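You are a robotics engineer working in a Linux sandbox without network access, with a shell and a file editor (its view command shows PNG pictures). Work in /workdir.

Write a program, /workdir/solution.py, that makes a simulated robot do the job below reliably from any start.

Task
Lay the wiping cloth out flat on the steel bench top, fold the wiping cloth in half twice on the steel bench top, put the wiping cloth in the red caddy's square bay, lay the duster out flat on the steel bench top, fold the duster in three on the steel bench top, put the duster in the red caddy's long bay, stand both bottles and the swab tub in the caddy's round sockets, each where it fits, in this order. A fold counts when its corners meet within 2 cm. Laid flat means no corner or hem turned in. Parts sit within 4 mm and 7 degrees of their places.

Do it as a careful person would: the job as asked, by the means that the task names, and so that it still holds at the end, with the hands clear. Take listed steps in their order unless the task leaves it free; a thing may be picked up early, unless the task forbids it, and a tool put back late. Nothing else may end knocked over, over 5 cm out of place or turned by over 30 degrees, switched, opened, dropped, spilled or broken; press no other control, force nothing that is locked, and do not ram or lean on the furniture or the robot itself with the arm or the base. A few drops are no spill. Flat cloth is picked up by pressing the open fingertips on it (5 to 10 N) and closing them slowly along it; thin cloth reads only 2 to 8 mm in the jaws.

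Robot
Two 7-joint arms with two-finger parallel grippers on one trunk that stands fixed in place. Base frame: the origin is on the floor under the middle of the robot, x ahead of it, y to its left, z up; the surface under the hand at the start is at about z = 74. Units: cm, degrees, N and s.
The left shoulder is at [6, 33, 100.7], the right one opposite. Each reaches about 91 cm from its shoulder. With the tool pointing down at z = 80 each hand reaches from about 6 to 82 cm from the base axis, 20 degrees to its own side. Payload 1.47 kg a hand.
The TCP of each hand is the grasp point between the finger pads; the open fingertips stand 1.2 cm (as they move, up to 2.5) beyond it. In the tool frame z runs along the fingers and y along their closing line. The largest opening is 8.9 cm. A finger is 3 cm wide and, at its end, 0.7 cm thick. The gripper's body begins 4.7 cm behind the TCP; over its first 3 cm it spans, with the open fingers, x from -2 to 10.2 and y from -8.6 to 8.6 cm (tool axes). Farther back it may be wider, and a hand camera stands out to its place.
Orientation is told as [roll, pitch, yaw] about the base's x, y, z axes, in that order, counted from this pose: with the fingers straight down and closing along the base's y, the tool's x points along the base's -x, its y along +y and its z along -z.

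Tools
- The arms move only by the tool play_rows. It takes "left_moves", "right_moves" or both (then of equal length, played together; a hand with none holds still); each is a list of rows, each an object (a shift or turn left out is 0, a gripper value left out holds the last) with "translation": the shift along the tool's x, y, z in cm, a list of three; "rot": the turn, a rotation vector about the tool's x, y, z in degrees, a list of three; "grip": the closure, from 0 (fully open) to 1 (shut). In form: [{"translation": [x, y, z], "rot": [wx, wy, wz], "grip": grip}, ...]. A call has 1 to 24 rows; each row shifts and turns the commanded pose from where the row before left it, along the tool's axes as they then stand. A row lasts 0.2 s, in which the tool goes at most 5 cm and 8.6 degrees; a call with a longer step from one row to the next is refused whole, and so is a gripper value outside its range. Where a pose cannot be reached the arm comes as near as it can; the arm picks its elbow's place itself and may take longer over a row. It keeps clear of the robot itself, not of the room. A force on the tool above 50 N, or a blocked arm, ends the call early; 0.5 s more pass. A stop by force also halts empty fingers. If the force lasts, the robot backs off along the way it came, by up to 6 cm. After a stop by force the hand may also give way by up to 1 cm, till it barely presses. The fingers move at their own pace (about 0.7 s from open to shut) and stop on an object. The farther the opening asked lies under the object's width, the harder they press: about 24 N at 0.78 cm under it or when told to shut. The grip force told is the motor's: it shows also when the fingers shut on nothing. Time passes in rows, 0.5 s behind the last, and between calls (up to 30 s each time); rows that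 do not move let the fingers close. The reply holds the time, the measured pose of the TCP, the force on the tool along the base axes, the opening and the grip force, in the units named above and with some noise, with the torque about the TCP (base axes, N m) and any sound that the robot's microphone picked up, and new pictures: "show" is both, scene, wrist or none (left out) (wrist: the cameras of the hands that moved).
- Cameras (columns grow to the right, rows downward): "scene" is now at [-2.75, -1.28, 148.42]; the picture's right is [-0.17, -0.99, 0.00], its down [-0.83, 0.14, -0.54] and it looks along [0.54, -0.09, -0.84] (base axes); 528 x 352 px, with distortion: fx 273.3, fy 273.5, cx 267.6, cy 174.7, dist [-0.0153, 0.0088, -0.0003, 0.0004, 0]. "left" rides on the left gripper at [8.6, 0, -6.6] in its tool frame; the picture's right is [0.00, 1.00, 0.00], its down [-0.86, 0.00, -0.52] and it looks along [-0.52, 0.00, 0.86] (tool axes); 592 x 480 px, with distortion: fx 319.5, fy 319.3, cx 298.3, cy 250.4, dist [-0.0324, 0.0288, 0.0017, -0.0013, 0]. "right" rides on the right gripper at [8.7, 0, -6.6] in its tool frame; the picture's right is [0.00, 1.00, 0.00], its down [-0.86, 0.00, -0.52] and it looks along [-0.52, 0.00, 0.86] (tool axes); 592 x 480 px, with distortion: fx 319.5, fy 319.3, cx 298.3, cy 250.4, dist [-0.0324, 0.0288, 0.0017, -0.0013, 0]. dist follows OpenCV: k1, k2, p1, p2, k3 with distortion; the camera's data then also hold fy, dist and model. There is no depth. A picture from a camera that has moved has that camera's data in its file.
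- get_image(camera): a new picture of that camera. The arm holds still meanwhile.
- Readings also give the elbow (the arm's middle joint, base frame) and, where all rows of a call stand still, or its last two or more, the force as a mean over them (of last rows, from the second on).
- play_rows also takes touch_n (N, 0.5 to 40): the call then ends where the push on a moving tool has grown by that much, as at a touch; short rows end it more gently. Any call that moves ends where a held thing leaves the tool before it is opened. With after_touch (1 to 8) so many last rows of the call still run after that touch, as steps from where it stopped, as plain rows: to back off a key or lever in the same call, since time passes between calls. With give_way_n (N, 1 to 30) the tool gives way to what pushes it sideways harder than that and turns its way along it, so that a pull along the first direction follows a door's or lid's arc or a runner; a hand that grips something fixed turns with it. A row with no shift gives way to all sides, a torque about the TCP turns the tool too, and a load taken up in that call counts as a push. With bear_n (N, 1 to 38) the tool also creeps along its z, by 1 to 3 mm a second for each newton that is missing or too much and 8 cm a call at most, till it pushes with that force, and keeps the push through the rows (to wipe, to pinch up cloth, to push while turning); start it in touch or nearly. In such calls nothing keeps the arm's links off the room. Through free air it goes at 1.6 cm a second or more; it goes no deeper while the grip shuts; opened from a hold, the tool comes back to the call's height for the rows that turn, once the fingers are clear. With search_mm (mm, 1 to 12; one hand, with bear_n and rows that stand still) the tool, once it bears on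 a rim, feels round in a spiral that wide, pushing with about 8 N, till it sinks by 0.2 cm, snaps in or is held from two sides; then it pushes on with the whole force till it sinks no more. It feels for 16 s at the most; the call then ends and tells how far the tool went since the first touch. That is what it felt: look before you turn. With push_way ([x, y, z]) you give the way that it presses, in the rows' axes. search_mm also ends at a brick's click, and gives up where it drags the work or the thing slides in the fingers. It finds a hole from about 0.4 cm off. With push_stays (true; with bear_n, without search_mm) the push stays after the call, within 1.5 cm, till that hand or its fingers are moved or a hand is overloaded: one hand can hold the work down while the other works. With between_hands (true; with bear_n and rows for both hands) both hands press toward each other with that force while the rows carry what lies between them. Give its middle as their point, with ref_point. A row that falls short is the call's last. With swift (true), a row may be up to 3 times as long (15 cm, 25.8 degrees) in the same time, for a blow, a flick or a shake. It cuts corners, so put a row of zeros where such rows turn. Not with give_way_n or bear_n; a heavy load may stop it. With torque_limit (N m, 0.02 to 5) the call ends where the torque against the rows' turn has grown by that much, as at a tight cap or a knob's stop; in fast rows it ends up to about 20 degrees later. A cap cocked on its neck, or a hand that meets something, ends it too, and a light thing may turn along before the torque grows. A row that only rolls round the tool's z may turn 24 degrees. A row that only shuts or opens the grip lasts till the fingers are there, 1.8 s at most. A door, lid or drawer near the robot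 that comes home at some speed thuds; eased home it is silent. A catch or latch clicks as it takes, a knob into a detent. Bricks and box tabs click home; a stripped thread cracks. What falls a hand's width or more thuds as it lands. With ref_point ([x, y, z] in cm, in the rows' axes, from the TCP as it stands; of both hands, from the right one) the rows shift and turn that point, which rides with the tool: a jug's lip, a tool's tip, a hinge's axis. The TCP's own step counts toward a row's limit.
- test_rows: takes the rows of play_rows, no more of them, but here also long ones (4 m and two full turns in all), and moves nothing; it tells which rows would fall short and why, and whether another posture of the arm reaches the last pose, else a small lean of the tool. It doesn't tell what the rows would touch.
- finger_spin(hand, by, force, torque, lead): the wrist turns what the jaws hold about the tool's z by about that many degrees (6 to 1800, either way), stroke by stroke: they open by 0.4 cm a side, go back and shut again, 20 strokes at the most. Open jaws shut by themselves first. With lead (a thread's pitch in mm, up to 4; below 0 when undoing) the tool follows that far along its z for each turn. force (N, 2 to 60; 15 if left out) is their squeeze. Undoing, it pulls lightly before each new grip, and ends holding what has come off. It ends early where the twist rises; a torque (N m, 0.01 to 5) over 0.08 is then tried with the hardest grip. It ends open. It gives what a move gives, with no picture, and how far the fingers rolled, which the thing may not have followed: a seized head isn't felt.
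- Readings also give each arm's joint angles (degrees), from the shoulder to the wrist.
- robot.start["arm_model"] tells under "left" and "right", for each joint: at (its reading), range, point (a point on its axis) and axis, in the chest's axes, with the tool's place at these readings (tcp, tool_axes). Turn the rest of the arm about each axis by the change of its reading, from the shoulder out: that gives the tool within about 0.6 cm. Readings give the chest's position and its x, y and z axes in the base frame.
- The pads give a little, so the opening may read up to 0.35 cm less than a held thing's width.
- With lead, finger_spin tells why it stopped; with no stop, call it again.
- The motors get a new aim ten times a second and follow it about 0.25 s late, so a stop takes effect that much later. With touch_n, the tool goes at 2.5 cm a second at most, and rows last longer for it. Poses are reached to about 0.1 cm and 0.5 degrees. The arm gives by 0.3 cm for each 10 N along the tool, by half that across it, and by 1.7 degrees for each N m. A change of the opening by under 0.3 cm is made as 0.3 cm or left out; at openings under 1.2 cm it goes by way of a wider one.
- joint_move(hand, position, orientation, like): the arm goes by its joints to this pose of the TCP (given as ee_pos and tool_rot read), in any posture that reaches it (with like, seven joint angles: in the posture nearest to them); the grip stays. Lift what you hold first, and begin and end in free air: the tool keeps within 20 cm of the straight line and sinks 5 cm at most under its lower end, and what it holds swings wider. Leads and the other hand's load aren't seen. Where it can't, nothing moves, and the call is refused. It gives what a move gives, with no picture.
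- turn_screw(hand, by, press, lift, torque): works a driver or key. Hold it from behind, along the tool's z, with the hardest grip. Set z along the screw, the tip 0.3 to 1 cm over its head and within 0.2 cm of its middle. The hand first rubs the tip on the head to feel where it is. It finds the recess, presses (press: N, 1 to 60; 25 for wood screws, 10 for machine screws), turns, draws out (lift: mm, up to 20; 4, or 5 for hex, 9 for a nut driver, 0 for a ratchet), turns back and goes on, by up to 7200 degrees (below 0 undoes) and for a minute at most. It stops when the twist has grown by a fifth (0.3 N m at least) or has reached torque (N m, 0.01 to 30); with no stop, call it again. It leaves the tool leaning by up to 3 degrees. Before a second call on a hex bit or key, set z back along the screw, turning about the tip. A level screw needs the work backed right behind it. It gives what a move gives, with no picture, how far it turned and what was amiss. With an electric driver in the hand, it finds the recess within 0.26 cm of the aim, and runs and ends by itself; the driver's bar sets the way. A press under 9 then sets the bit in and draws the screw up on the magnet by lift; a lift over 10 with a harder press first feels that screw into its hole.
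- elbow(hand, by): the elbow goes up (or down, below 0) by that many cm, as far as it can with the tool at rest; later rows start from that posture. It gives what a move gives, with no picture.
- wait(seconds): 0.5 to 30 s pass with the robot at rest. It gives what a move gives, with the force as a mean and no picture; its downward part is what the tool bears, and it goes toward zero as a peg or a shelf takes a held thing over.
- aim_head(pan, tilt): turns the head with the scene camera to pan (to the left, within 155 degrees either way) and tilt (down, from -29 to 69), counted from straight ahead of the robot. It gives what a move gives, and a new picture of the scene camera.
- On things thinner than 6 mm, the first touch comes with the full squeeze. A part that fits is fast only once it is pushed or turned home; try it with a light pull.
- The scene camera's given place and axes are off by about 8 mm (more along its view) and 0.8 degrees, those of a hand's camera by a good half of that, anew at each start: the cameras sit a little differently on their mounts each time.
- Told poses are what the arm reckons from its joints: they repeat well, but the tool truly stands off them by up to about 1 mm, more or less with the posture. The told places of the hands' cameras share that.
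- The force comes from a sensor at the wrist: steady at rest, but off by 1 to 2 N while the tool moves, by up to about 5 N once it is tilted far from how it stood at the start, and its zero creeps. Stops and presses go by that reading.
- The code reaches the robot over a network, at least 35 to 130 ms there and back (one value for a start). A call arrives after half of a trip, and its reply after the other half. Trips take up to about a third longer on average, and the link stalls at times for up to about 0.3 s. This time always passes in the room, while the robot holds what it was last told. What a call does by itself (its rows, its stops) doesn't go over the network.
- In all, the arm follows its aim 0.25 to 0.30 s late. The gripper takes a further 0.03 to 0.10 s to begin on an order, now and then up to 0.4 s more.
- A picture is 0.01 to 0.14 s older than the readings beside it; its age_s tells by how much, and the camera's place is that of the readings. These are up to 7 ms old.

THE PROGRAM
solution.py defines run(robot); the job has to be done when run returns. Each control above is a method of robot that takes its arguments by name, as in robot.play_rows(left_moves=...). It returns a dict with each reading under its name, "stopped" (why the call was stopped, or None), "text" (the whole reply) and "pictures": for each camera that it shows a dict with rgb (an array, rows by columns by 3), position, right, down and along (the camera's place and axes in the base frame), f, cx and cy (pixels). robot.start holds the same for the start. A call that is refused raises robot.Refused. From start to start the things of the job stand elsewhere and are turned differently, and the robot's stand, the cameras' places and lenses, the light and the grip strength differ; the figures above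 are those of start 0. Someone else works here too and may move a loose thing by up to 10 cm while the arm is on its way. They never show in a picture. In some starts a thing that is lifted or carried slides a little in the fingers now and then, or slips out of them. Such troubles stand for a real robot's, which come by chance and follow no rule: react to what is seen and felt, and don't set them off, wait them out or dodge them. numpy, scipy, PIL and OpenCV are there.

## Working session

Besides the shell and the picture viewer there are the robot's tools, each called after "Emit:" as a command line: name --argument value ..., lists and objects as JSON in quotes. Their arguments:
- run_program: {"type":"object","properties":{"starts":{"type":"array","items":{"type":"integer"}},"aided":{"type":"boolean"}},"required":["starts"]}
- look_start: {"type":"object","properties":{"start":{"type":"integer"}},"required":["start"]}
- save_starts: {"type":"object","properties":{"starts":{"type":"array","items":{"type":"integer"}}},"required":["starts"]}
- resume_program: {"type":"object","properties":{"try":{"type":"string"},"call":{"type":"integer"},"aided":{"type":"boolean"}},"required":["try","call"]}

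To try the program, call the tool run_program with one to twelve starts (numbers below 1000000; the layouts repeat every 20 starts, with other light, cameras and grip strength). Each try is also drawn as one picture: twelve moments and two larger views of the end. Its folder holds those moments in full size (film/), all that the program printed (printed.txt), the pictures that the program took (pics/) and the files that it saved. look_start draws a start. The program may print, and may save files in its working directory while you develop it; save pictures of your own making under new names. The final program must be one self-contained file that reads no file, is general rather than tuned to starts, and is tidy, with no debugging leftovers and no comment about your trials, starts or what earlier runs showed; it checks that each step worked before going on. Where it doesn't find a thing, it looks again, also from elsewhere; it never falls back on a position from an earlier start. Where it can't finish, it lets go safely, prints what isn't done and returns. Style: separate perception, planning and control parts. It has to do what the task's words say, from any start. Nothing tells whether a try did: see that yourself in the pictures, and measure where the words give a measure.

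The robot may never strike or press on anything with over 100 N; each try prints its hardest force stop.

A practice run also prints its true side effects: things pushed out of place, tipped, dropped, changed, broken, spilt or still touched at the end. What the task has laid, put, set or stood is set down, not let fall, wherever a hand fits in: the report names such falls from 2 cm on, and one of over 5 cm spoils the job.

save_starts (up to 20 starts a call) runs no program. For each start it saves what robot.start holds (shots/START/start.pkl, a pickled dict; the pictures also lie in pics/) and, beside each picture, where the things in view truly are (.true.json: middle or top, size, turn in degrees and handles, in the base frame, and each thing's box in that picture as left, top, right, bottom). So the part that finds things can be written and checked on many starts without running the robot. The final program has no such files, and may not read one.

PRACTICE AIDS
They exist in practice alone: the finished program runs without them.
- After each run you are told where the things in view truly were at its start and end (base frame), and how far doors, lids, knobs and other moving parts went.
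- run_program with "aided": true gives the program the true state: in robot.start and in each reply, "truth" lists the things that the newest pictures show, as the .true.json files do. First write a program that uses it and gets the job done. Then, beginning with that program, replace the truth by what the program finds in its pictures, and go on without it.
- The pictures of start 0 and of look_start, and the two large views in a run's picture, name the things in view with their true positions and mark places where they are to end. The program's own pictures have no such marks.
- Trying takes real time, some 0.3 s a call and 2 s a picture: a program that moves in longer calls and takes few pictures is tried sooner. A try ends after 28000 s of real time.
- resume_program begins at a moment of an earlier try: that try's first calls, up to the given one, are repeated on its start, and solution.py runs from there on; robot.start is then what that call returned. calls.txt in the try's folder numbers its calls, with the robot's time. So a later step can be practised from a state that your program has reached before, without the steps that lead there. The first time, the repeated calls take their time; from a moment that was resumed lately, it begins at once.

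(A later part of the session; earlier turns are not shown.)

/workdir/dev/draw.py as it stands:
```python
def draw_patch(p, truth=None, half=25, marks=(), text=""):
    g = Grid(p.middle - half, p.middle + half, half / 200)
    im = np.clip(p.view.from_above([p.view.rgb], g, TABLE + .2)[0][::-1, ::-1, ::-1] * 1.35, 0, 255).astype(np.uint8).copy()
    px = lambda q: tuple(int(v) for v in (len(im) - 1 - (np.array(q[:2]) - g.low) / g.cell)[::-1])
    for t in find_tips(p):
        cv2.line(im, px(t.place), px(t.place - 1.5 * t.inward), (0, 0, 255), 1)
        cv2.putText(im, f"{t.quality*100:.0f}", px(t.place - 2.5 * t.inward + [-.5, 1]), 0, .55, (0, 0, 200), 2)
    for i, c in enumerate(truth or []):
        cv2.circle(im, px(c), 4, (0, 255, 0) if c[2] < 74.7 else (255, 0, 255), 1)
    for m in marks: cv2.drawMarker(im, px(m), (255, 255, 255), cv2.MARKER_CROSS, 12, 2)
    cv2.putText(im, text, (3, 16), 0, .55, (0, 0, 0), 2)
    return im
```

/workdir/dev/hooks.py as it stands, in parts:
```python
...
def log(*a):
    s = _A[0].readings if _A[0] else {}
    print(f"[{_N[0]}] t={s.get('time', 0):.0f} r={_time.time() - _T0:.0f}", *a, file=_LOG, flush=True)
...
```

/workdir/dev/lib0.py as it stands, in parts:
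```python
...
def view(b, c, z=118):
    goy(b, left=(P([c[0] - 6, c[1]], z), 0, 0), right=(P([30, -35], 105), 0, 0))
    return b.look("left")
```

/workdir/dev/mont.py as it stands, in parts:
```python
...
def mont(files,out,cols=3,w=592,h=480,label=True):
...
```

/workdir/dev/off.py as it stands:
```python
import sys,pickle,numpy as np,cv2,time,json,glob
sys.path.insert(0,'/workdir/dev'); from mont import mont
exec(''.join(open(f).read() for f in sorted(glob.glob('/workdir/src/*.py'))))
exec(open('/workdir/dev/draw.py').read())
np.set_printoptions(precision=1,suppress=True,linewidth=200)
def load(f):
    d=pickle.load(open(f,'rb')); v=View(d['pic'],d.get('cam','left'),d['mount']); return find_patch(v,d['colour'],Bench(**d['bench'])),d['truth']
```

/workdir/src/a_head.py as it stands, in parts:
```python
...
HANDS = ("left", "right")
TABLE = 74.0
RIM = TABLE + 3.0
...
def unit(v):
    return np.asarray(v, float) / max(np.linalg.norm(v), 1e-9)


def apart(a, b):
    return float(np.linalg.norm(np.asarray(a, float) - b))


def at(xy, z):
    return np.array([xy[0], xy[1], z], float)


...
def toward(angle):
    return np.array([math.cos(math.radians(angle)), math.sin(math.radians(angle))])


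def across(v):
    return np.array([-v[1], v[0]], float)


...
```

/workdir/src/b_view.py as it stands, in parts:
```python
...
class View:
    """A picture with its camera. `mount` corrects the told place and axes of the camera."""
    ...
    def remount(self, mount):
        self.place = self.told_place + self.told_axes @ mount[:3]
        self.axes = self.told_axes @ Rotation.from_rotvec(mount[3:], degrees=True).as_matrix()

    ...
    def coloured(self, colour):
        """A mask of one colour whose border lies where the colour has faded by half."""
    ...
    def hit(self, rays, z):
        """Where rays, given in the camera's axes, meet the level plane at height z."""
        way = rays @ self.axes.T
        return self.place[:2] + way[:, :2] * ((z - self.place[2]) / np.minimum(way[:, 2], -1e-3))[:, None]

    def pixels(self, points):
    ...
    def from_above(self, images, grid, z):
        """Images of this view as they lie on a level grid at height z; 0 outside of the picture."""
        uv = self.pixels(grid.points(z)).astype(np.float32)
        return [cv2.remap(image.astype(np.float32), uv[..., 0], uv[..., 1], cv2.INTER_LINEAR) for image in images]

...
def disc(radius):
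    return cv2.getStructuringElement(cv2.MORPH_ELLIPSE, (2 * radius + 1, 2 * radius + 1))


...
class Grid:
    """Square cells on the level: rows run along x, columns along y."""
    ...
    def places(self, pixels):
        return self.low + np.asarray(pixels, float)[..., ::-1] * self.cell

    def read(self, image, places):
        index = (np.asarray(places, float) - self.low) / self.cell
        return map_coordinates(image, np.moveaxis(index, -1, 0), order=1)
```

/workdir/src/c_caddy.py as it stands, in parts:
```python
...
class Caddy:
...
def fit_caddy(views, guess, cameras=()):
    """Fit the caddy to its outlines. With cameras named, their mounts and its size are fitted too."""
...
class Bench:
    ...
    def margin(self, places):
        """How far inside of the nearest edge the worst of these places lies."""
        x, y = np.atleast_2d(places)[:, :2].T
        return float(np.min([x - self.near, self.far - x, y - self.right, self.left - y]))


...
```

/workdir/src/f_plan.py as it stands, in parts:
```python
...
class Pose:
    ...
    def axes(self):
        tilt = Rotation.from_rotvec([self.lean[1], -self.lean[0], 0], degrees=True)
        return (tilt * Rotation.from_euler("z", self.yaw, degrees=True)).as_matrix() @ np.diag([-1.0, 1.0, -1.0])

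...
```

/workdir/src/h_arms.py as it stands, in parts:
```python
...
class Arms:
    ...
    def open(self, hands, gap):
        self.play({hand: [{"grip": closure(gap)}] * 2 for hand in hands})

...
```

View /workdir/pics/m.png

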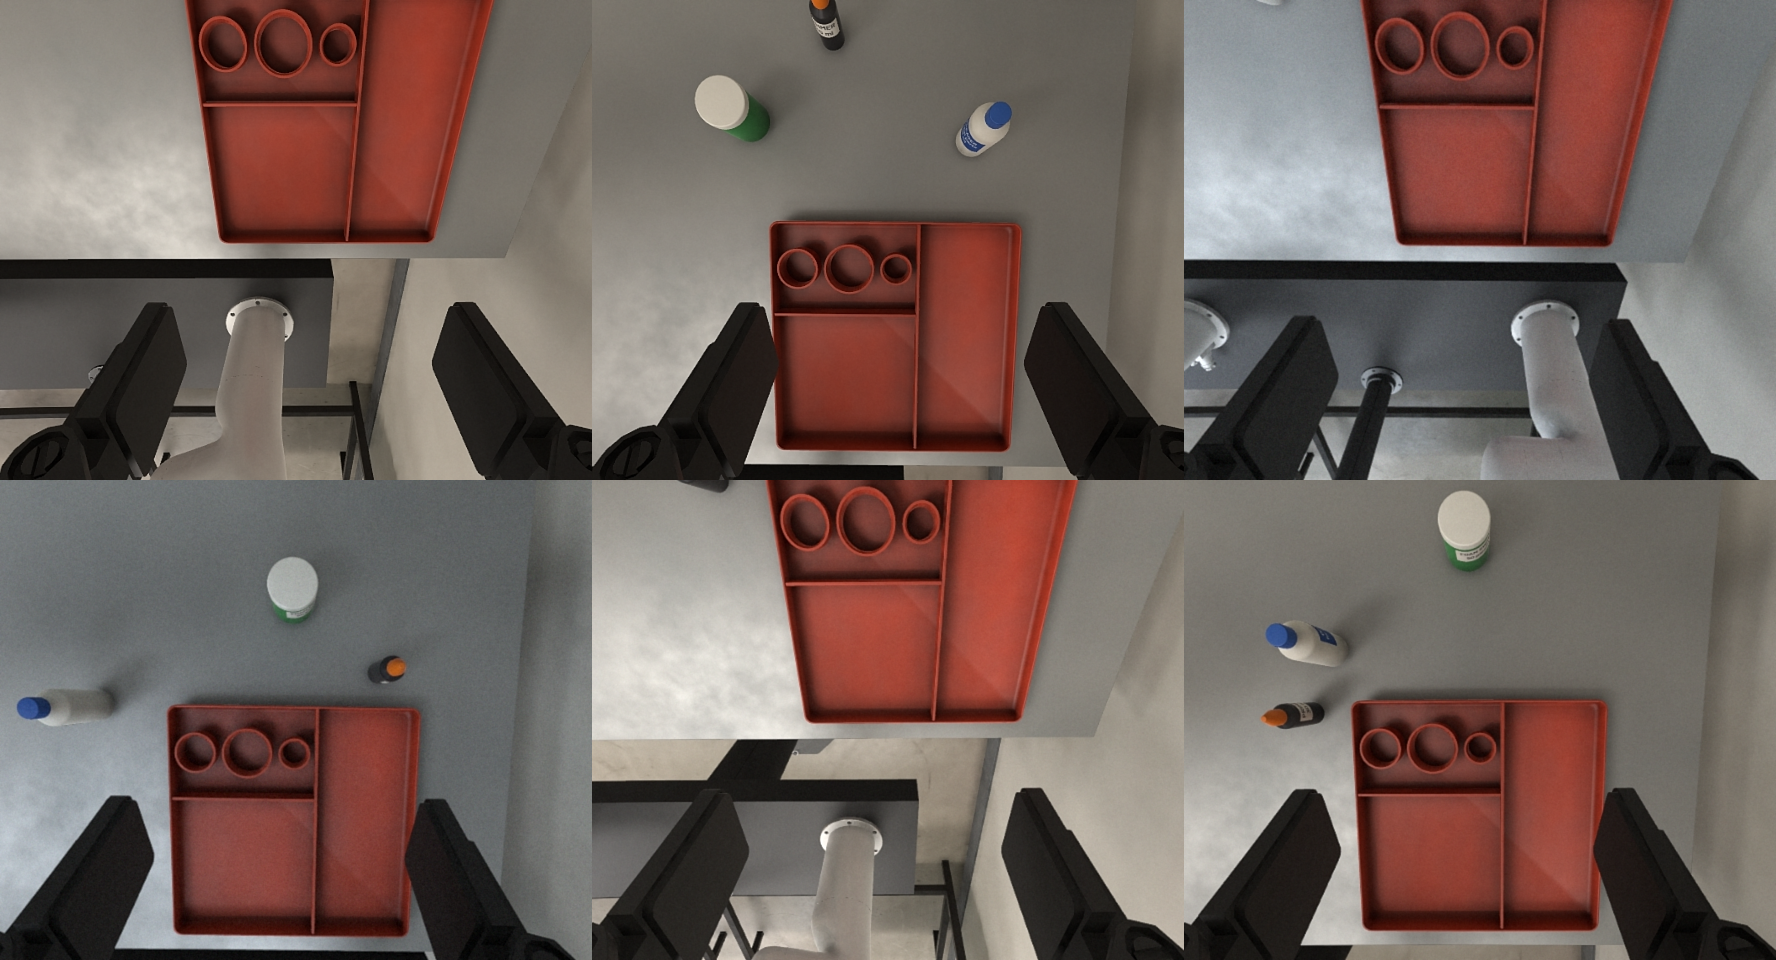

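```bash
cd /workdir; cat > /tmp/a.py <<'E'
exec(open('dev/off.py').read())
L={}
for s in range(20):
    T={}
    for f in glob.glob(f'shots/{s}/pics/*.true.json'):
        T.update({t['name']:t for t in json.load(open(f))['things']})
    for f in glob.glob(f'runs/012_start{s}/shots.pkl'):
        for sh in pickle.load(open(f,'rb'))['shots']: T.update({t['name']:t for t in sh['truth'] or [] if t['name'] not in T})
    b=np.array(T['steel bench top']['top'][:2]); c=b+[-15.5,-34.5]
    L[s]=dict(bench=b,caddy=c,**{n:np.array(T[n]['centre'][:2]) for n in ('degreaser bottle','swab tub','primer bottle') if n in T})
    print(s,'bench',b,'caddy',T.get('caddy',{}).get('centre'),T.get('caddy',{}).get('yaw'),*[f"{n[:3]} {np.array(T[n]['centre'][:2])} d{apart(T[n]['centre'][:2],[6,-33]):.0f}" if n in T else None for n in ('degreaser bottle','swab tub','primer bottle')])
pickle.dump(L,open('dev/layouts.pkl','wb'))
E
python3 /tmp/a.py; ls runs/027_start7; cat runs/027_start7/printed.txt | tail -30
```

```text
0 bench [ 56. -10.] caddy [40.5, -44.5, 75.5] -90.0 deg [ 67.1 -54.5] d65 swa [ 69.4 -25.1] d64 pri [ 79.9 -36.3] d74
1 bench [56. 10.] caddy [40.5, -24.5, 75.5] -90.0 deg [ 64.6 -10.3] d63 swa [ 71.3 -32.7] d65 pri [ 74.4 -11.6] d72
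2 bench [56. 20.] caddy [40.5, -14.5, 75.5] -90.0 deg [68.8 -0.8] d71 swa [ 67.6 -21.6] d63 pri [ 53.3 -38.3] d48
3 bench [56.  0.] caddy [40.5, -34.5, 75.5] -90.0 deg [ 70.7 -11.7] d68 swa [ 71.8 -37.6] d66 pri [ 70.4 -48.1] d66
4 bench [56. -5.] caddy [40.5, -39.5, 75.5] -90.0 deg [ 65.6 -42.7] d60 swa [ 69.  -20.7] d64 pri [ 77.8 -24.5] d72
5 bench [56. 10.] caddy [40.5, -24.5, 75.5] -90.0 deg [63.7  1.5] d67 swa [ 64.1 -38.6] d58 pri [ 73.3 -14.2] d70
6 bench [61. -5.] caddy [45.5, -39.5, 75.5] -90.0 deg [ 72.3 -29.5] d66 swa [ 69.2 -13.2] d66 pri [ 72.5 -40.7] d67
7 bench [56.  0.] caddy [40.5, -34.5, 75.5] -90.0 deg [ 66.4 -20.7] d62 swa [ 63.3 -32.5] d57 pri [ 61.8 -48.9] d58
8 bench [56.  0.] caddy [40.5, -34.5, 75.5] -90.0 deg [ 66.  -45.6] d61 swa [ 72.6 -22.2] d67 pri [ 81.6 -29.8] d76
9 bench [56. 10.] caddy [40.5, -24.5, 75.5] -90.0 deg [56.  2.] d61 swa [ 69.8 -24.3] d64 pri [ 60.9 -35.8] d55
10 bench [61.  5.] caddy [45.5, -29.5, 75.5] -90.0 deg [56.2  0.4] d60 swa [ 71.8 -33.4] d66 pri [ 80.7 -31.4] d75
11 bench [71.  5.] caddy [55.5, -29.5, 75.5] -90.0 deg [68.2 -0.8] d70 swa [ 76.8 -26.6] d71 pri [ 84.9 -23.4] d79
12 bench [61. -5.] caddy [45.5, -39.5, 75.5] -90.0 deg [ 71.6 -14.4] d68 swa [ 73.6 -37.9] d68 pri [ 69.9 -25.4] d64
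13 bench [56. 10.] caddy None None deg [ 71.7 -32.5] d66 swa [71.8 -6. ] d71 pri [ 68.5 -23.3] d63
14 bench [56.  0.] caddy [40.5, -34.5, 75.5] -90.0 deg [ 65.3 -48.3] d61 swa [ 65.7 -19.2] d61 pri [ 75.1 -36.6] d69
15 bench [66. 15.] caddy [50.5, -19.5, 75.5] -90.0 deg [ 73.2 -32.6] d67 swa [79.9 -0.6] d81 pri [ 72.6 -17.6] d68
16 bench [61. 10.] caddy [45.5, -24.5, 75.5] -90.0 deg [77.5 -3.4] d77 swa [ 71.2 -22.8] d66 pri [ 72.  -30.5] d66
17 bench [61.  0.] caddy [45.5, -34.5, 75.5] -90.0 deg [66.5 -9.4] d65 swa [ 82.2 -17.6] d78 pri [ 67.1 -27.2] d61
18 bench [ 66. -10.] caddy [50.5, -44.5, 75.5] -90.0 deg [ 72.9 -25.1] d67 swa [ 85.5 -43.1] d80 pri [ 64.6 -22. ] d60
19 bench [61. -5.] caddy [45.5, -39.5, 75.5] -90.0 deg [ 67.7 -55.6] d66 swa [ 60.6 -12.4] d58 pri [ 65.9 -27.4] d60
calls.txt
dbg
film
film.png
log.txt
pics
printed.txt
solution.py
```

```bash
cd /workdir; cat > /tmp/a.py <<'E'
exec(open('dev/off.py').read())
L=pickle.load(open('dev/layouts.pkl','rb'))
ims=[]; M={}
for s in (0,1,2,9,10,11,15,18):
    d=pickle.load(open(f'runs/012_start{s}/shots.pkl','rb'))
    V=[View(sh['pic'],sh['cam']) for sh in d['shots']]
    try:
        c,m=fit_caddy([V[k] for k in (0,2,3,4,7,8)],Caddy(L[s]['caddy']+[.5,.5],0,np.array([15.8,16.2])),HANDS)
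    except Trouble as e: print(s,e); continue
    print(s,(c.middle-L[s]['caddy'])*10,c.turn,c.half*10); M[s]=(c,m)
    for k in (0,4,5,6):
        v=V[k]; v.remount(m['right'])
        for n in ('degreaser bottle','swab tub','primer bottle'):
            p=L[s][n]; uv=v.pixels(np.array([at(p,74),at(p,86)]))
            if not ((uv>10).all() and (uv<[580,470]).all()): continue
            ang=math.degrees(math.atan2(apart(p,v.place[:2]),v.place[2]-80))
            if ang<38: continue
            side=across(unit(p-v.place[:2])); a,z=np.meshgrid(np.arange(-4,4,.04),np.arange(14,-3,-.04))
            P=np.dstack([p[0]+a*side[0],p[1]+a*side[1],74+z]); uv=v.pixels(P).astype(np.float32)
            im=cv2.remap(np.asarray(d['shots'][k]['pic']['rgb']),uv[...,0],uv[...,1],cv2.INTER_CUBIC)[...,::-1].copy()
            for zz in range(0,13): cv2.line(im,(0,int((14-zz)*25)),(8+8*(zz%5==0),int((14-zz)*25)),(0,0,255))
            for aa in range(-3,4): cv2.line(im,(100+25*aa,0),(100+25*aa,8),(0,0,255))
            cv2.putText(im,f"{s}:{k} {ang:.0f}",(20,415),0,.5,(0,0,255)); ims.append((n,-ang,im))
pickle.dump({s:(vars(c),m) for s,(c,m) in M.items()},open('dev/cal012.pkl','wb'))
ims.sort(key=lambda t:t[:2]); out=[]
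for n in ('degreaser bottle','swab tub','primer bottle'): out+=[t[2] for t in ims if t[0]==n][:3]
mont(out,'pics/m.png',9,200,425)
E
python3 /tmp/a.py
```

```text
0 [-1.2 -0.1] 0.3251167955648789 [159.  163.1]
1 [ 0.7 -0.7] -0.39359674801284383 [158.  162.1]
2 [ 0.3 -1.8] -0.24822797029852528 [158.2 162.4]
9 [-1.1 -0.1] -0.3786610427799708 [158.3 162.4]
10 [0.4 0.1] 0.5641040999627658 [157.8 161.8]
11 [-0.9  0.3] -0.5058771283976193 [159.6 163.7]
15 [2.1 0.8] 0.3089373850499806 [157.2 161.4]
18 [-0.1  0.5] 0.33016659701270096 [158.  161.8]
```

View /workdir/pics/m.png

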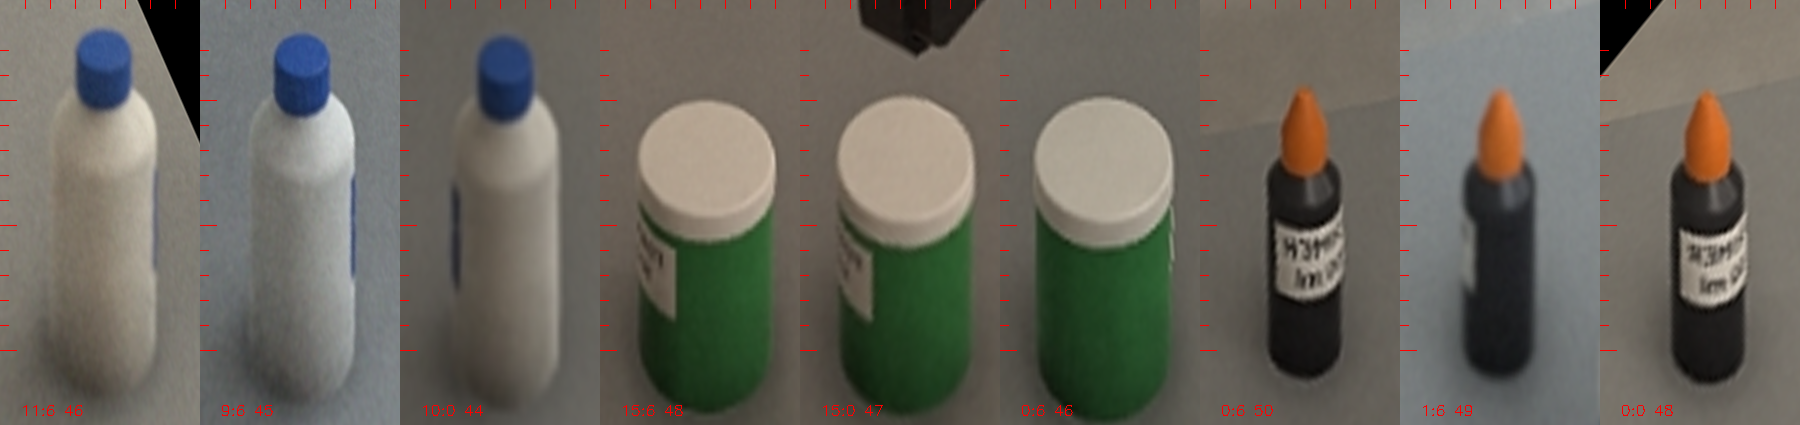

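```bash
cd /workdir; cat > src/e_round.py <<'E'


@dataclass(frozen=True)
class Container:
    """A bottle or tub. `mark` outlines its coloured part by heights and radii; `socket` is given in the caddy's axes."""
    name: str
    colour: str
    radius: float
    shoulder: float
    height: float
    mark: tuple
    grip_height: float
    socket: tuple

    def surface(self, foot):
        """Points all over it."""
        rings = [(z, self.radius) for z in np.linspace(0, self.shoulder, 6)] + list(self.mark)
        return np.array([foot + at(radius * toward(angle), z) for z, radius in rings for angle in range(0, 360, 45)])


CONTAINERS = (
    Container("degreaser bottle", "blue", 2.1, 8.8, 11.6, ((10.2, 1.1), (11.6, 1.1)), 7.7, (9.6, 12.7)),
    Container("primer bottle", "orange", 1.5, 6.9, 10.0, ((7.5, 0.9), (8.6, 0.88), (10.0, 0.25)), 6.1, (9.6, -0.1)),
    Container("swab tub", "green", 2.8, 7.6, 7.6, ((0.1, 2.7), (6.5, 2.7)), 6.2, (9.6, 6.0)),
)


def find_container(view, container, bench, floor=TABLE):
    """Where a container stands, from the outline of its coloured part, or None."""
    heights, radii = np.transpose(container.mark)
    levels = np.linspace(heights[0], heights[-1], 25)
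    radii = np.interp(levels, heights, radii)
    mask = cv2.morphologyEx(view.coloured(container.colour), cv2.MORPH_CLOSE, disc(1))
    found = []
    for contour in cv2.findContours(mask, cv2.RETR_EXTERNAL, cv2.CHAIN_APPROX_NONE)[0]:
        u, v = contour[:, 0].T
        if cv2.contourArea(contour) < 25 or min(u.min(), v.min(), mask.shape[1] - 1 - u.max()) < 2:
            continue
        hull = cv2.convexHull(contour)[:, 0].astype(float)
        rays = view.rays(hull + 0.4 * np.array([unit(point - hull.mean(0)) for point in hull]))
        hits = np.array([view.hit(rays, floor + z) for z in levels])
        rough = hits[len(levels) // 2].mean(0)
        if bench.margin(rough) < -3 or np.ptp(hits[len(levels) // 2], axis=0).max() > 20:
            continue
        fit = least_squares(lambda xy: (np.linalg.norm(hits - xy, axis=2) - radii[:, None]).min(0), rough,
                            loss="soft_l1", f_scale=0.05)
        rings = [at(fit.x + r * toward(a), floor + z) for z, r in container.mark for a in range(0, 360, 20)]
        expected = cv2.contourArea(cv2.convexHull(view.pixels(rings).astype(np.float32)))
        share = cv2.contourArea(hull.astype(np.float32)) / expected
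        hidden = 0.7 if heights[-1] < container.height else 0.25
        if 1 - hidden < share < 1.25 and np.abs(fit.fun).mean() < 0.2:
            found.append((np.abs(fit.fun).mean(), tuple(fit.x), share))
    DEBUG[:] = sorted(found)
    return np.array(min(found)[1]) if found else None


DEBUG = []
SOCKET_RIM = 0.4


def find_socket(view, container, near, within):
    """The middle of the bright rim that suits a container, or None."""
    radius = container.mark[0][1] if container.mark[0][0] < 1 else container.radius
    radius += SOCKET_RIM
    reach = radius + 0.7
    grid = Grid(near - within - reach, near + within + reach, 0.05)
    shade = view.from_above([np.log(view.rgb[..., 0] + 10)], grid, RIM)[0]
    offsets = np.arange(-round(reach / grid.cell), round(reach / grid.cell) + 1) * grid.cell
    off_rim = (np.hypot(*np.meshgrid(offsets, offsets)) - radius) / 0.16
    ring = (1 - off_rim ** 2) * np.exp(-off_rim ** 2 / 2)
    score = cv2.matchTemplate(shade, ((ring - ring.mean()) / np.maximum(ring, 0).sum()).astype(np.float32), cv2.TM_CCORR)
    DEBUG[:] = [score.max()]
    if score.max() < 0.04:
        return None
    return grid.places(np.array(np.unravel_index(score.argmax(), score.shape)[::-1]) + len(offsets) // 2)
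E
cat > /tmp/a.py <<'E'
exec(open('dev/off.py').read())
np.set_printoptions(precision=2)
L=pickle.load(open('dev/layouts.pkl','rb')); M=pickle.load(open('dev/cal012.pkl','rb'))
for s in M:
    d=pickle.load(open(f'runs/012_start{s}/shots.pkl','rb')); b=L[s]['bench']; bench=Bench(b[0]-35,b[0]+35,b[1]-64,b[1]+64)
    print('start',s)
    for k in (0,2,3,4,5,6,7,8,9):
        sh=d['shots'][k]; v=View(sh['pic'],sh['cam'],M[s][1].get(sh['cam'],np.zeros(6))); o=''
        for c in CONTAINERS:
            t0=time.time(); p=find_container(v,c,bench); uv=v.pixels(np.array([at(L[s][c.name],74+c.mark[0][0]),at(L[s][c.name],74+c.mark[-1][0])]))
            inv=(uv>15).all() and (uv<[575,465]).all()
            o+=f" | {c.name[:3]} "+(f"{p-L[s][c.name]} e{DEBUG[0][0]:.2f} s{DEBUG[0][2]:.2f} n{len(DEBUG)}" if p is not None else ('MISS' if inv else '-')).ljust(30)
        if k in (2,3):
            for c in CONTAINERS:
                p=find_socket(v,c,L[s]['caddy']+c.socket,2.0); o+=f" {p-L[s]['caddy'] if p is not None else None} {DEBUG[0]:.2f}"
        print(k,o)
E
python3 /tmp/a.py
```

```text
start 0
0  | deg [-4.74  1.95] e0.18 s0.83 n1   | pri [-0.03  0.27] e0.07 s1.00 n1   | swa [0.   0.27] e0.09 s0.57 n1    
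2  | deg -                              | pri -                              | swa -                              [ 9.55 12.8 ] 0.53 [ 9.6  -0.05] 0.51 [9.6 6.1] 0.37
3  | deg -                              | pri -                              | swa -                              [ 9.5 12.8] 0.57 [ 9.55 -0.05] 0.46 [9.55 6.1 ] 0.39
4  | deg [-0.01  0.15] e0.03 s0.80 n1   | pri -                              | swa -                             
5  | deg [ 0.05 -0.03] e0.03 s0.98 n1   | pri -                              | swa [-0.19  0.3 ] e0.15 s0.36 n1  
6  | deg [ 0.21 -0.12] e0.06 s1.03 n2   | pri [0.35 0.24] e0.10 s1.02 n1     | swa [0.02 0.24] e0.07 s0.63 n1    
7  | deg -                              | pri -                              | swa -                             
8  | deg [0.07 0.16] e0.09 s0.92 n1     | pri [-0.05  0.5 ] e0.08 s1.01 n1   | swa [-0.09  0.37] e0.17 s0.47 n1  
9  | deg [1.34 0.41] e0.09 s0.75 n1     | pri MISS                           | swa MISS                          
start 1
0  | deg [ 0.33 -0.05] e0.04 s0.95 n1   | pri [ 0.41 -0.18] e0.09 s1.02 n1   | swa -                             
2  | deg -                              | pri -                              | swa -                              [ 9.75 12.5 ] 0.43 [ 9.65 -0.3 ] 0.39 [9.7  5.85] 0.32
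3  | deg -                              | pri -                              | swa -                              [ 9.8  12.45] 0.46 [ 9.7 -0.3] 0.38 [9.75 5.8 ] 0.34
4  | deg [ 0.16 -0.09] e0.04 s0.99 n1   | pri -                              | swa MISS                          
5  | deg [ 0.19 -0.17] e0.02 s0.94 n1   | pri [ 0.16 -0.26] e0.07 s1.05 n1   | swa MISS                          
6  | deg [0.05 0.13] e0.04 s0.96 n1     | pri [0.17 0.09] e0.07 s1.00 n1     | swa [ 0.11 -0.  ] e0.12 s0.53 n1  
7  | deg -                              | pri -                              | swa -                             
8  | deg [ 0.17 -0.38] e0.05 s0.99 n1   | pri [ 0.27 -0.46] e0.11 s1.04 n1   | swa MISS                          
9  | deg MISS                           | pri MISS                           | swa MISS                          
start 2
0  | deg [ 0.2  -0.19] e0.05 s0.94 n1   | pri -                              | swa [ 0.15 -0.25] e0.10 s0.48 n1  
2  | deg -                              | pri -                              | swa -                              [ 9.7  12.45] 0.50 [ 9.65 -0.35] 0.44 [9.65 5.75] 0.34
3  | deg -                              | pri -                              | swa -                              [ 9.75 12.45] 0.52 [ 9.7 -0.3] 0.40 [9.7  5.75] 0.37
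4  | deg -                              | pri [-0.02 -0.27] e0.09 s1.00 n1   | swa [ 0.11 -0.28] e0.06 s0.55 n1  
5  | deg [ 0.15 -0.15] e0.02 s0.97 n1   | pri [-0.02 -0.19] e0.07 s1.05 n1   | swa MISS                          
6  | deg [-0.01 -0.12] e0.06 s0.97 n1   | pri -                              | swa [ 0.03 -0.15] e0.10 s0.51 n1  
7  | deg -                              | pri -                              | swa -                             
8  | deg [ 0.17 -0.36] e0.08 s0.99 n1   | pri [-0.1  -0.49] e0.10 s0.88 n1   | swa [ 0.15 -0.51] e0.12 s0.70 n1  
9  | deg MISS                           | pri [-0.13 -0.58] e0.15 s0.90 n1   | swa MISS                          
start 9
0  | deg [0.1  0.02] e0.04 s0.93 n1     | pri [-0.2  -0.07] e0.07 s1.04 n1   | swa MISS                          
2  | deg -                              | pri -                              | swa -                              [ 9.55 12.65] 0.47 [ 9.5  -0.15] 0.44 [9.55 5.95] 0.35
3  | deg -                              | pri -                              | swa -                              [ 9.65 12.6 ] 0.51 [ 9.55 -0.2 ] 0.41 [9.6 5.9] 0.37
4  | deg -                              | pri [-0.18 -0.05] e0.06 s0.97 n1   | swa MISS                          
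5  | deg [0.06 0.11] e0.03 s0.96 n1     | pri [-0.19  0.02] e0.06 s0.99 n1   | swa MISS                          
6  | deg [0.02 0.25] e0.06 s1.01 n1     | pri [-0.21  0.13] e0.06 s1.04 n1   | swa [-0.1   0.08] e0.20 s0.38 n1  
7  | deg -                              | pri -                              | swa -                             
8  | deg [-0.06 -0.1 ] e0.03 s0.98 n1   | pri [-0.23 -0.25] e0.07 s0.91 n1   | swa [-0.09 -0.34] e0.14 s0.65 n1  
9  | deg MISS                           | pri MISS                           | swa MISS                          
start 10
0  | deg [-0.17  0.11] e0.04 s0.90 n1   | pri -                              | swa [0.09 0.31] e0.10 s0.47 n1    
2  | deg -                              | pri -                              | swa -                              [ 9.5 12.8] 0.47 [ 9.65 -0.  ] 0.43 [9.55 6.1 ] 0.32
3  | deg -                              | pri -                              | swa -                              [ 9.55 12.7 ] 0.50 [ 9.65 -0.05] 0.42 [9.6  6.05] 0.37
4  | deg -                              | pri [0.11 0.41] e0.11 s1.02 n1     | swa [0.12 0.29] e0.09 s0.53 n1    
5  | deg -                              | pri [0.01 0.19] e0.07 s1.04 n1     | swa MISS                          
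6  | deg -                              | pri [-0.02  0.11] e0.07 s1.01 n1   | swa [ 0.11 -0.  ] e0.08 s0.49 n1  
7  | deg [-0.31  0.08] e0.01 s0.93 n1   | pri -                              | swa -                             
8  | deg [-0.29  0.  ] e0.02 s0.98 n1   | pri [-0.3   0.74] e0.10 s0.96 n1   | swa [-0.12  0.42] e0.11 s0.67 n1  
9  | deg MISS                           | pri MISS                           | swa MISS                          
start 11
0  | deg [0.35 0.37] e0.06 s0.93 n1     | pri [ 0.36 -0.19] e0.12 s1.05 n1   | swa MISS                          
2  | deg -                              | pri -                              | swa -                              [ 9.8  12.75] 0.37 [ 9.7 -0.2] 0.35 [10.9  4.5] 0.31
3  | deg -                              | pri -                              | swa -                              [ 9.75 12.75] 0.38 [ 9.65 -0.2 ] 0.33 [9.7  5.95] 0.29
4  | deg -                              | pri [ 0.2  -0.07] e0.08 s1.03 n1   | swa MISS                          
5  | deg [0.01 0.77] e0.07 s1.03 n1     | pri [0.14 0.04] e0.11 s1.10 n1     | swa MISS                          
6  | deg [0.01 0.53] e0.09 s1.05 n1     | pri [ 0.1  -0.05] e0.09 s1.02 n1   | swa MISS                          
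7  | deg MISS                           | pri -                              | swa -                             
8  | deg [0.32 0.12] e0.05 s1.02 n1     | pri [ 0.31 -0.22] e0.09 s1.01 n1   | swa MISS                          
9  | deg MISS                           | pri MISS                           | swa MISS                          
start 15
0  | deg -                              | pri [0.12 0.2 ] e0.08 s1.04 n1     | swa MISS                          
2  | deg -                              | pri -                              | swa -                              [ 9.65 12.75] 0.50 [9.75 0.05] 0.46 [9.7  6.15] 0.35
3  | deg -                              | pri -                              | swa -                              [ 9.7  12.75] 0.51 [9.8  0.05] 0.43 [9.75 6.1 ] 0.37
4  | deg [0.18 0.18] e0.07 s0.98 n1     | pri [0.15 0.18] e0.07 s1.01 n1     | swa -                             
5  | deg [0.28 0.13] e0.02 s0.95 n1     | pri [0.32 0.13] e0.09 s1.06 n1     | swa MISS                          
6  | deg [0.2  0.37] e0.04 s1.01 n1     | pri [0.21 0.24] e0.07 s1.03 n1     | swa MISS                          
7  | deg -                              | pri -                              | swa -                             
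8  | deg [-0.05  0.55] e0.06 s0.87 n1   | pri [-0.05  0.28] e0.09 s0.96 n1   | swa [-0.22  0.18] e0.05 s0.61 n1  
9  | deg MISS                           | pri MISS                           | swa MISS                          
start 18
0  | deg [-0.1   0.11] e0.04 s0.95 n1   | pri [-0.05  0.03] e0.07 s0.97 n1   | swa MISS                          
2  | deg -                              | pri -                              | swa -                              [ 9.55 12.8 ] 0.51 [9.6  0.05] 0.45 [9.6  6.15] 0.36
3  | deg -                              | pri -                              | swa -                              [ 9.55 12.75] 0.54 [9.6 0. ] 0.43 [9.55 6.1 ] 0.38
4  | deg -                              | pri -                              | swa [-0.    0.25] e0.19 s0.44 n1  
5  | deg [-0.08  0.04] e0.03 s0.97 n1   | pri [-0.04 -0.06] e0.06 s1.01 n1   | swa MISS                          
6  | deg [-0.06  0.07] e0.06 s0.99 n1   | pri [-0.09 -0.05] e0.07 s1.03 n1   | swa MISS                          
7  | deg -                              | pri [-0.24  0.12] e0.07 s1.05 n1   | swa -                             
8  | deg [-0.1   0.22] e0.06 s1.00 n1   | pri [-0.2   0.12] e0.08 s1.04 n1   | swa MISS                          
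9  | deg MISS                           | pri MISS                           | swa MISS                          
```

```bash
cd /workdir; cat > src/e_round.py <<'E'


@dataclass(frozen=True)
class Container:
    """A bottle or tub. `top` and `paint` outline its cap and its coloured part by heights and radii.

    `socket` is the middle of its socket in the caddy's axes."""
    name: str
    colour: str
    radius: float
    shoulder: float
    top: tuple
    paint: tuple
    grip_height: float
    socket: tuple

    @property
    def height(self):
        return self.top[-1][0]

    def surface(self, foot):
        return rings(foot, [(z, self.radius) for z in np.linspace(0, self.shoulder, 6)] + list(self.top), 30)


CAP, NOZZLE = ((10.2, 1.1), (11.6, 1.1)), ((7.5, 0.9), (8.6, 0.88), (10.0, 0.25))
CONTAINERS = (
    Container("degreaser bottle", "blue", 2.1, 8.8, CAP, CAP, 7.7, (9.6, 12.7)),
    Container("primer bottle", "orange", 1.5, 6.9, NOZZLE, NOZZLE, 6.1, (9.6, -0.1)),
    Container("swab tub", "green", 2.7, 6.5, ((6.5, 2.8), (7.6, 2.8)), ((0.0, 2.7), (6.5, 2.7)), 6.2, (9.6, 6.0)),
)


def rings(foot, profile, step=10):
    angles = np.radians(np.arange(0, 360, step))
    return np.vstack([foot + np.column_stack([r * np.cos(angles), r * np.sin(angles), np.full(len(angles), z)])
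                      for z, r in profile])


def silhouette(view, foot, profile):
    return cv2.convexHull(view.pixels(rings(foot, profile)).astype(np.float32))[:, 0]


def filled(polygon, shape):
    return cv2.fillConvexPoly(np.zeros(shape, np.uint8), np.round(polygon * 16).astype(np.int32), 1, shift=4)


def snap_to_edges(view, foot, profile, within):
    """The foot near a guess at which a round part's silhouette best follows edges in the picture."""
    shade = np.log(view.rgb + 20)
    for reach, step in ((within, 0.2), (0.6, 0.1), (0.16, 0.02)):
        hull = silhouette(view, foot, profile)
        closed = np.vstack([hull, hull[:1]])
        length = np.concatenate([[0], np.cumsum(np.hypot(*np.diff(closed, axis=0).T))])
        points = np.column_stack([np.interp(np.linspace(0, length[-1], 60)[:-1], length, closed[:, i]) for i in (0, 1)])
        along = np.roll(points, -1, 0) - np.roll(points, 1, 0)
        normals = along[:, ::-1] * [1, -1] / np.hypot(*along.T)[:, None]
        shifts = Grid(np.full(2, -reach), np.full(2, reach + step / 2), step).points(0.0).reshape(-1, 3)
        middle = foot + [0, 0, profile[0][0]]
        moved = points + (view.pixels(middle + shifts) - view.pixels(middle))[:, None]
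        sides = [cv2.remap(shade, (moved + way * normals).astype(np.float32), None, cv2.INTER_LINEAR,
                           borderMode=cv2.BORDER_REPLICATE) for way in (1.2, -1.2)]
        foot = foot + shifts[np.sqrt(np.linalg.norm(sides[0] - sides[1], axis=2)).mean(1).argmax()]
    return foot


def find_container(view, container, bench, floor=TABLE):
    """Where a container stands, or None."""
    mask = cv2.morphologyEx(view.coloured(container.colour), cv2.MORPH_CLOSE, disc(1))
    count, labels, sizes, middles = cv2.connectedComponentsWithStats(mask)
    lidded = container.paint != container.top
    found = []
    for k in range(1, count):
        level = floor + (container.paint[0][0] + container.paint[-1][0]) / 2
        foot = at(view.hit(view.rays(middles[k]), level)[0], floor)
        expected = cv2.contourArea(silhouette(view, foot, container.paint))
        if bench.margin(foot) < -3 or not max(20, (0.03 if lidded else 0.6) * expected) < sizes[k, 4] < 1.5 * expected:
            continue
        foot = snap_to_edges(view, foot, container.top, 3.6 if lidded else 0.6)
        top, paint = silhouette(view, foot, container.top), silhouette(view, foot, container.paint)
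        if top.min() < 2 or top[:, 0].max() > mask.shape[1] - 3:
            continue
        shown = filled(paint, mask.shape) & ~filled(top, mask.shape) if lidded else filled(paint, mask.shape)
        blob = labels == k
        stray = np.mean(cv2.dilate(shown, disc(2))[blob] == 0)
        cover = mask[shown > 0].mean() if shown.any() else 0.0
        if stray < 0.08 and cover > (0.15 if lidded else 0.75):
            found.append((cover - 3 * stray, tuple(foot[:2])))
    DEBUG[:] = sorted(found)[::-1]
    return np.array(max(found)[1]) if found else None


DEBUG = []
SOCKET_RIM = 0.4


def find_socket(view, container, near, within):
    """The middle of the bright rim that suits a container, or None."""
    radius = container.radius + SOCKET_RIM
    reach = radius + 0.7
    grid = Grid(near - within - reach, near + within + reach, 0.04)
    shade = view.from_above([np.log(view.rgb[..., 0] + 10)], grid, RIM)[0]
    offsets = np.arange(-round(reach / grid.cell), round(reach / grid.cell) + 1) * grid.cell
    off_rim = (np.hypot(*np.meshgrid(offsets, offsets)) - radius) / 0.16
    ring = (1 - off_rim ** 2) * np.exp(-off_rim ** 2 / 2)
    score = cv2.matchTemplate(shade, ((ring - ring.mean()) / np.maximum(ring, 0).sum()).astype(np.float32), cv2.TM_CCORR)
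    DEBUG[:] = [score.max()]
    if score.max() < 0.04:
        return None
    return grid.places(np.array(np.unravel_index(score.argmax(), score.shape)[::-1]) + len(offsets) // 2)
E
cat > /tmp/a.py <<'E'
exec(open('dev/off.py').read())
np.set_printoptions(precision=2)
L=pickle.load(open('dev/layouts.pkl','rb')); M=pickle.load(open('dev/cal012.pkl','rb')); ims=[]
for s in M:
    d=pickle.load(open(f'runs/012_start{s}/shots.pkl','rb')); b=L[s]['bench']; bench=Bench(b[0]-35,b[0]+35,b[1]-64,b[1]+64)
    V=[View(sh['pic'],sh['cam']) for sh in d['shots']]
    c,m=fit_caddy([V[k] for k in (0,2,3,4,5,7,8)],Caddy(L[s]['caddy']+[.5,.5],0,np.array([15.8,16.2])),HANDS)
    print('start',s,c.middle-L[s]['caddy'],round(c.turn,2),c.half)
    for k in (0,3,4,5,6):
        v=V[k]; v.remount(m['right']); o=''
        for c in CONTAINERS:
            t0=time.time(); p=find_container(v,c,bench); uv=v.pixels(np.array([at(L[s][c.name],74+c.paint[0][0]),at(L[s][c.name],74+c.height)]))
            inv=(uv>15).all() and (uv<[575,465]).all()
            o+=f" | {c.name[:3]} "+(f"{p-L[s][c.name]} e{DEBUG[0][0]:.2f} n{len(DEBUG)}" if p is not None else ('MISS' if inv else '-')).ljust(25)
        if k==3:
            o=''
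            for c in CONTAINERS:
                p=find_socket(v,c,L[s]['caddy']+c.socket,2.0); o+=f" {p-L[s]['caddy'] if p is not None else None} {DEBUG[0]:.2f}"
            g=Grid(L[s]['caddy']+[4,-4],L[s]['caddy']+[16,17],.04); im=np.clip(v.from_above([v.rgb],g,RIM)[0][...,::-1]*1.5,0,255).astype(np.uint8).copy(); ims.append(im)
        print(k,o)
mont(ims[:6],'pics/m.png',3,525,300)
E
python3 /tmp/a.py
```

```text
start 0 [-0.13  0.  ] 0.08 [15.87 16.28]
0  | deg -                         | pri [-0.04  0.11] e0.93 n1    | swa [0.16 0.26] e0.93 n1     
3  [ 9.56 12.74] 0.57 [ 9.56 -0.1 ] 0.47 [9.56 6.04] 0.40
4  | deg [-0.15  0.08] e0.75 n1    | pri -                         | swa -                        
5  | deg [-0.03 -0.02] e0.93 n1    | pri -                         | swa [-0.02  0.15] e0.82 n1   
6  | deg [ 0.11 -0.08] e0.97 n1    | pri [0.22 0.14] e0.95 n1      | swa [0.2  0.28] e0.96 n1     
start 1 [ 0.08 -0.07] -0.27 [15.8  16.21]
0  | deg [ 0.25 -0.11] e0.90 n1    | pri [ 0.25 -0.22] e0.94 n1    | swa -                        
3  [ 9.76 12.5 ] 0.46 [ 9.72 -0.26] 0.38 [9.76 5.84] 0.34
4  | deg [ 0.13 -0.08] e0.95 n1    | pri -                         | swa [ 0.17 -0.2 ] e0.82 n1   
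5  | deg [ 0.17 -0.2 ] e0.89 n1    | pri [ 0.08 -0.27] e0.95 n1    | swa [ 0.07 -0.2 ] e0.71 n1   
6  | deg [0.07 0.08] e0.93 n1      | pri [ 0.06 -0.  ] e0.89 n1    | swa [ 0.17 -0.04] e0.87 n1   
start 2 [ 0.03 -0.19] -0.12 [15.81 16.23]
0  | deg [ 0.14 -0.15] e0.91 n1    | pri -                         | swa [ 0.18 -0.19] e0.89 n1   
3  [ 9.68 12.46] 0.52 [ 9.68 -0.34] 0.40 [9.68 5.76] 0.37
4  | deg -                         | pri [ 0.06 -0.2 ] e0.93 n1    | swa [ 0.17 -0.19] e0.92 n1   
5  | deg [ 0.11 -0.22] e0.92 n1    | pri [ 0.04 -0.16] e0.95 n1    | swa [ 0.11 -0.18] e0.74 n1   
6  | deg [-0.03 -0.12] e0.92 n1    | pri -                         | swa [ 0.07 -0.16] e0.91 n1   
start 9 [-0.1  -0.01] -0.19 [15.81 16.22]
0  | deg [-0.01 -0.02] e0.88 n1    | pri [-0.19  0.03] e0.97 n1    | swa [-0.01  0.04] e0.55 n1   
3  [ 9.6  12.58] 0.51 [ 9.56 -0.18] 0.41 [9.56 5.92] 0.37
4  | deg -                         | pri [-0.19  0.07] e0.92 n1    | swa [-0.03  0.02] e0.70 n1   
5  | deg [-0.   -0.03] e0.92 n1    | pri [-0.15  0.08] e0.91 n1    | swa [-0.11  0.01] e0.23 n1   
6  | deg [-0.06  0.1 ] e0.96 n1    | pri [-0.19  0.16] e0.97 n1    | swa [-0.02  0.14] e0.58 n1   
start 10 [0.01 0.01] 0.05 [15.81 16.21]
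0  | deg [0.06 0.01] e0.88 n1      | pri -                         | swa [ 0.11 -0.01] e0.88 n1   
3  [ 9.64 12.7 ] 0.50 [ 9.64 -0.1 ] 0.42 [9.64 6.  ] 0.37
4  | deg -                         | pri [0.05 0.12] e0.95 n1      | swa [0.1  0.01] e0.92 n1     
5  | deg -                         | pri [-0.04  0.05] e0.96 n1    | swa [-0.01 -0.02] e0.50 n1   
6  | deg -                         | pri [-0.02 -0.02] e0.94 n1    | swa [ 0.03 -0.08] e0.90 n1   
start 11 [-0.07  0.05] -0.13 [15.87 16.28]
0  | deg [0.1  0.13] e0.89 n1      | pri [ 0.05 -0.06] e0.94 n1    | swa [0.17 0.01] e0.25 n1     
3  [ 9.6 12.7] 0.39 [ 9.56 -0.14] 0.34 [9.6  5.96] 0.29
4  | deg -                         | pri [-0.03  0.05] e0.95 n1    | swa [ 0.11 -0.01] e0.33 n1   
5  | deg [-0.07  0.29] e0.96 n1    | pri [-0.04  0.05] e0.95 n1    | swa MISS                     
6  | deg [-0.03  0.21] e0.97 n1    | pri [-0.03 -0.03] e0.92 n1    | swa MISS                     
start 15 [0.19 0.07] 0.06 [15.8  16.22]
0  | deg -                         | pri [0.2  0.11] e0.96 n1      | swa [0.33 0.35] e0.78 n1     
3  [ 9.76 12.78] 0.52 [ 9.76 -0.02] 0.42 [9.76 6.08] 0.37
4  | deg [0.21 0.04] e0.95 n1      | pri [0.25 0.09] e0.96 n1      | swa -                        
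5  | deg [0.22 0.06] e0.92 n1      | pri [0.27 0.1 ] e0.97 n1      | swa [0.23 0.27] e0.61 n1     
6  | deg [0.19 0.29] e0.98 n1      | pri [0.21 0.27] e0.96 n1      | swa [0.29 0.54] e0.78 n1     
start 18 [-0.03  0.04] 0.03 [15.84 16.22]
0  | deg [0.05 0.01] e0.90 n1      | pri [-0.02 -0.09] e0.89 n1    | swa [ 0.12 -0.02] e0.53 n1   
3  [ 9.6  12.74] 0.54 [ 9.6  -0.06] 0.43 [9.6  6.04] 0.38
4  | deg -                         | pri -                         | swa [0.1  0.03] e0.64 n1     
5  | deg [0.02 0.06] e0.93 n1      | pri [0.03 0.01] e0.94 n1      | swa [0.1  0.01] e0.44 n1     
6  | deg [-0.01  0.11] e0.95 n1    | pri [-0.03  0.04] e0.96 n1    | swa [0.11 0.07] e0.55 n1     
```

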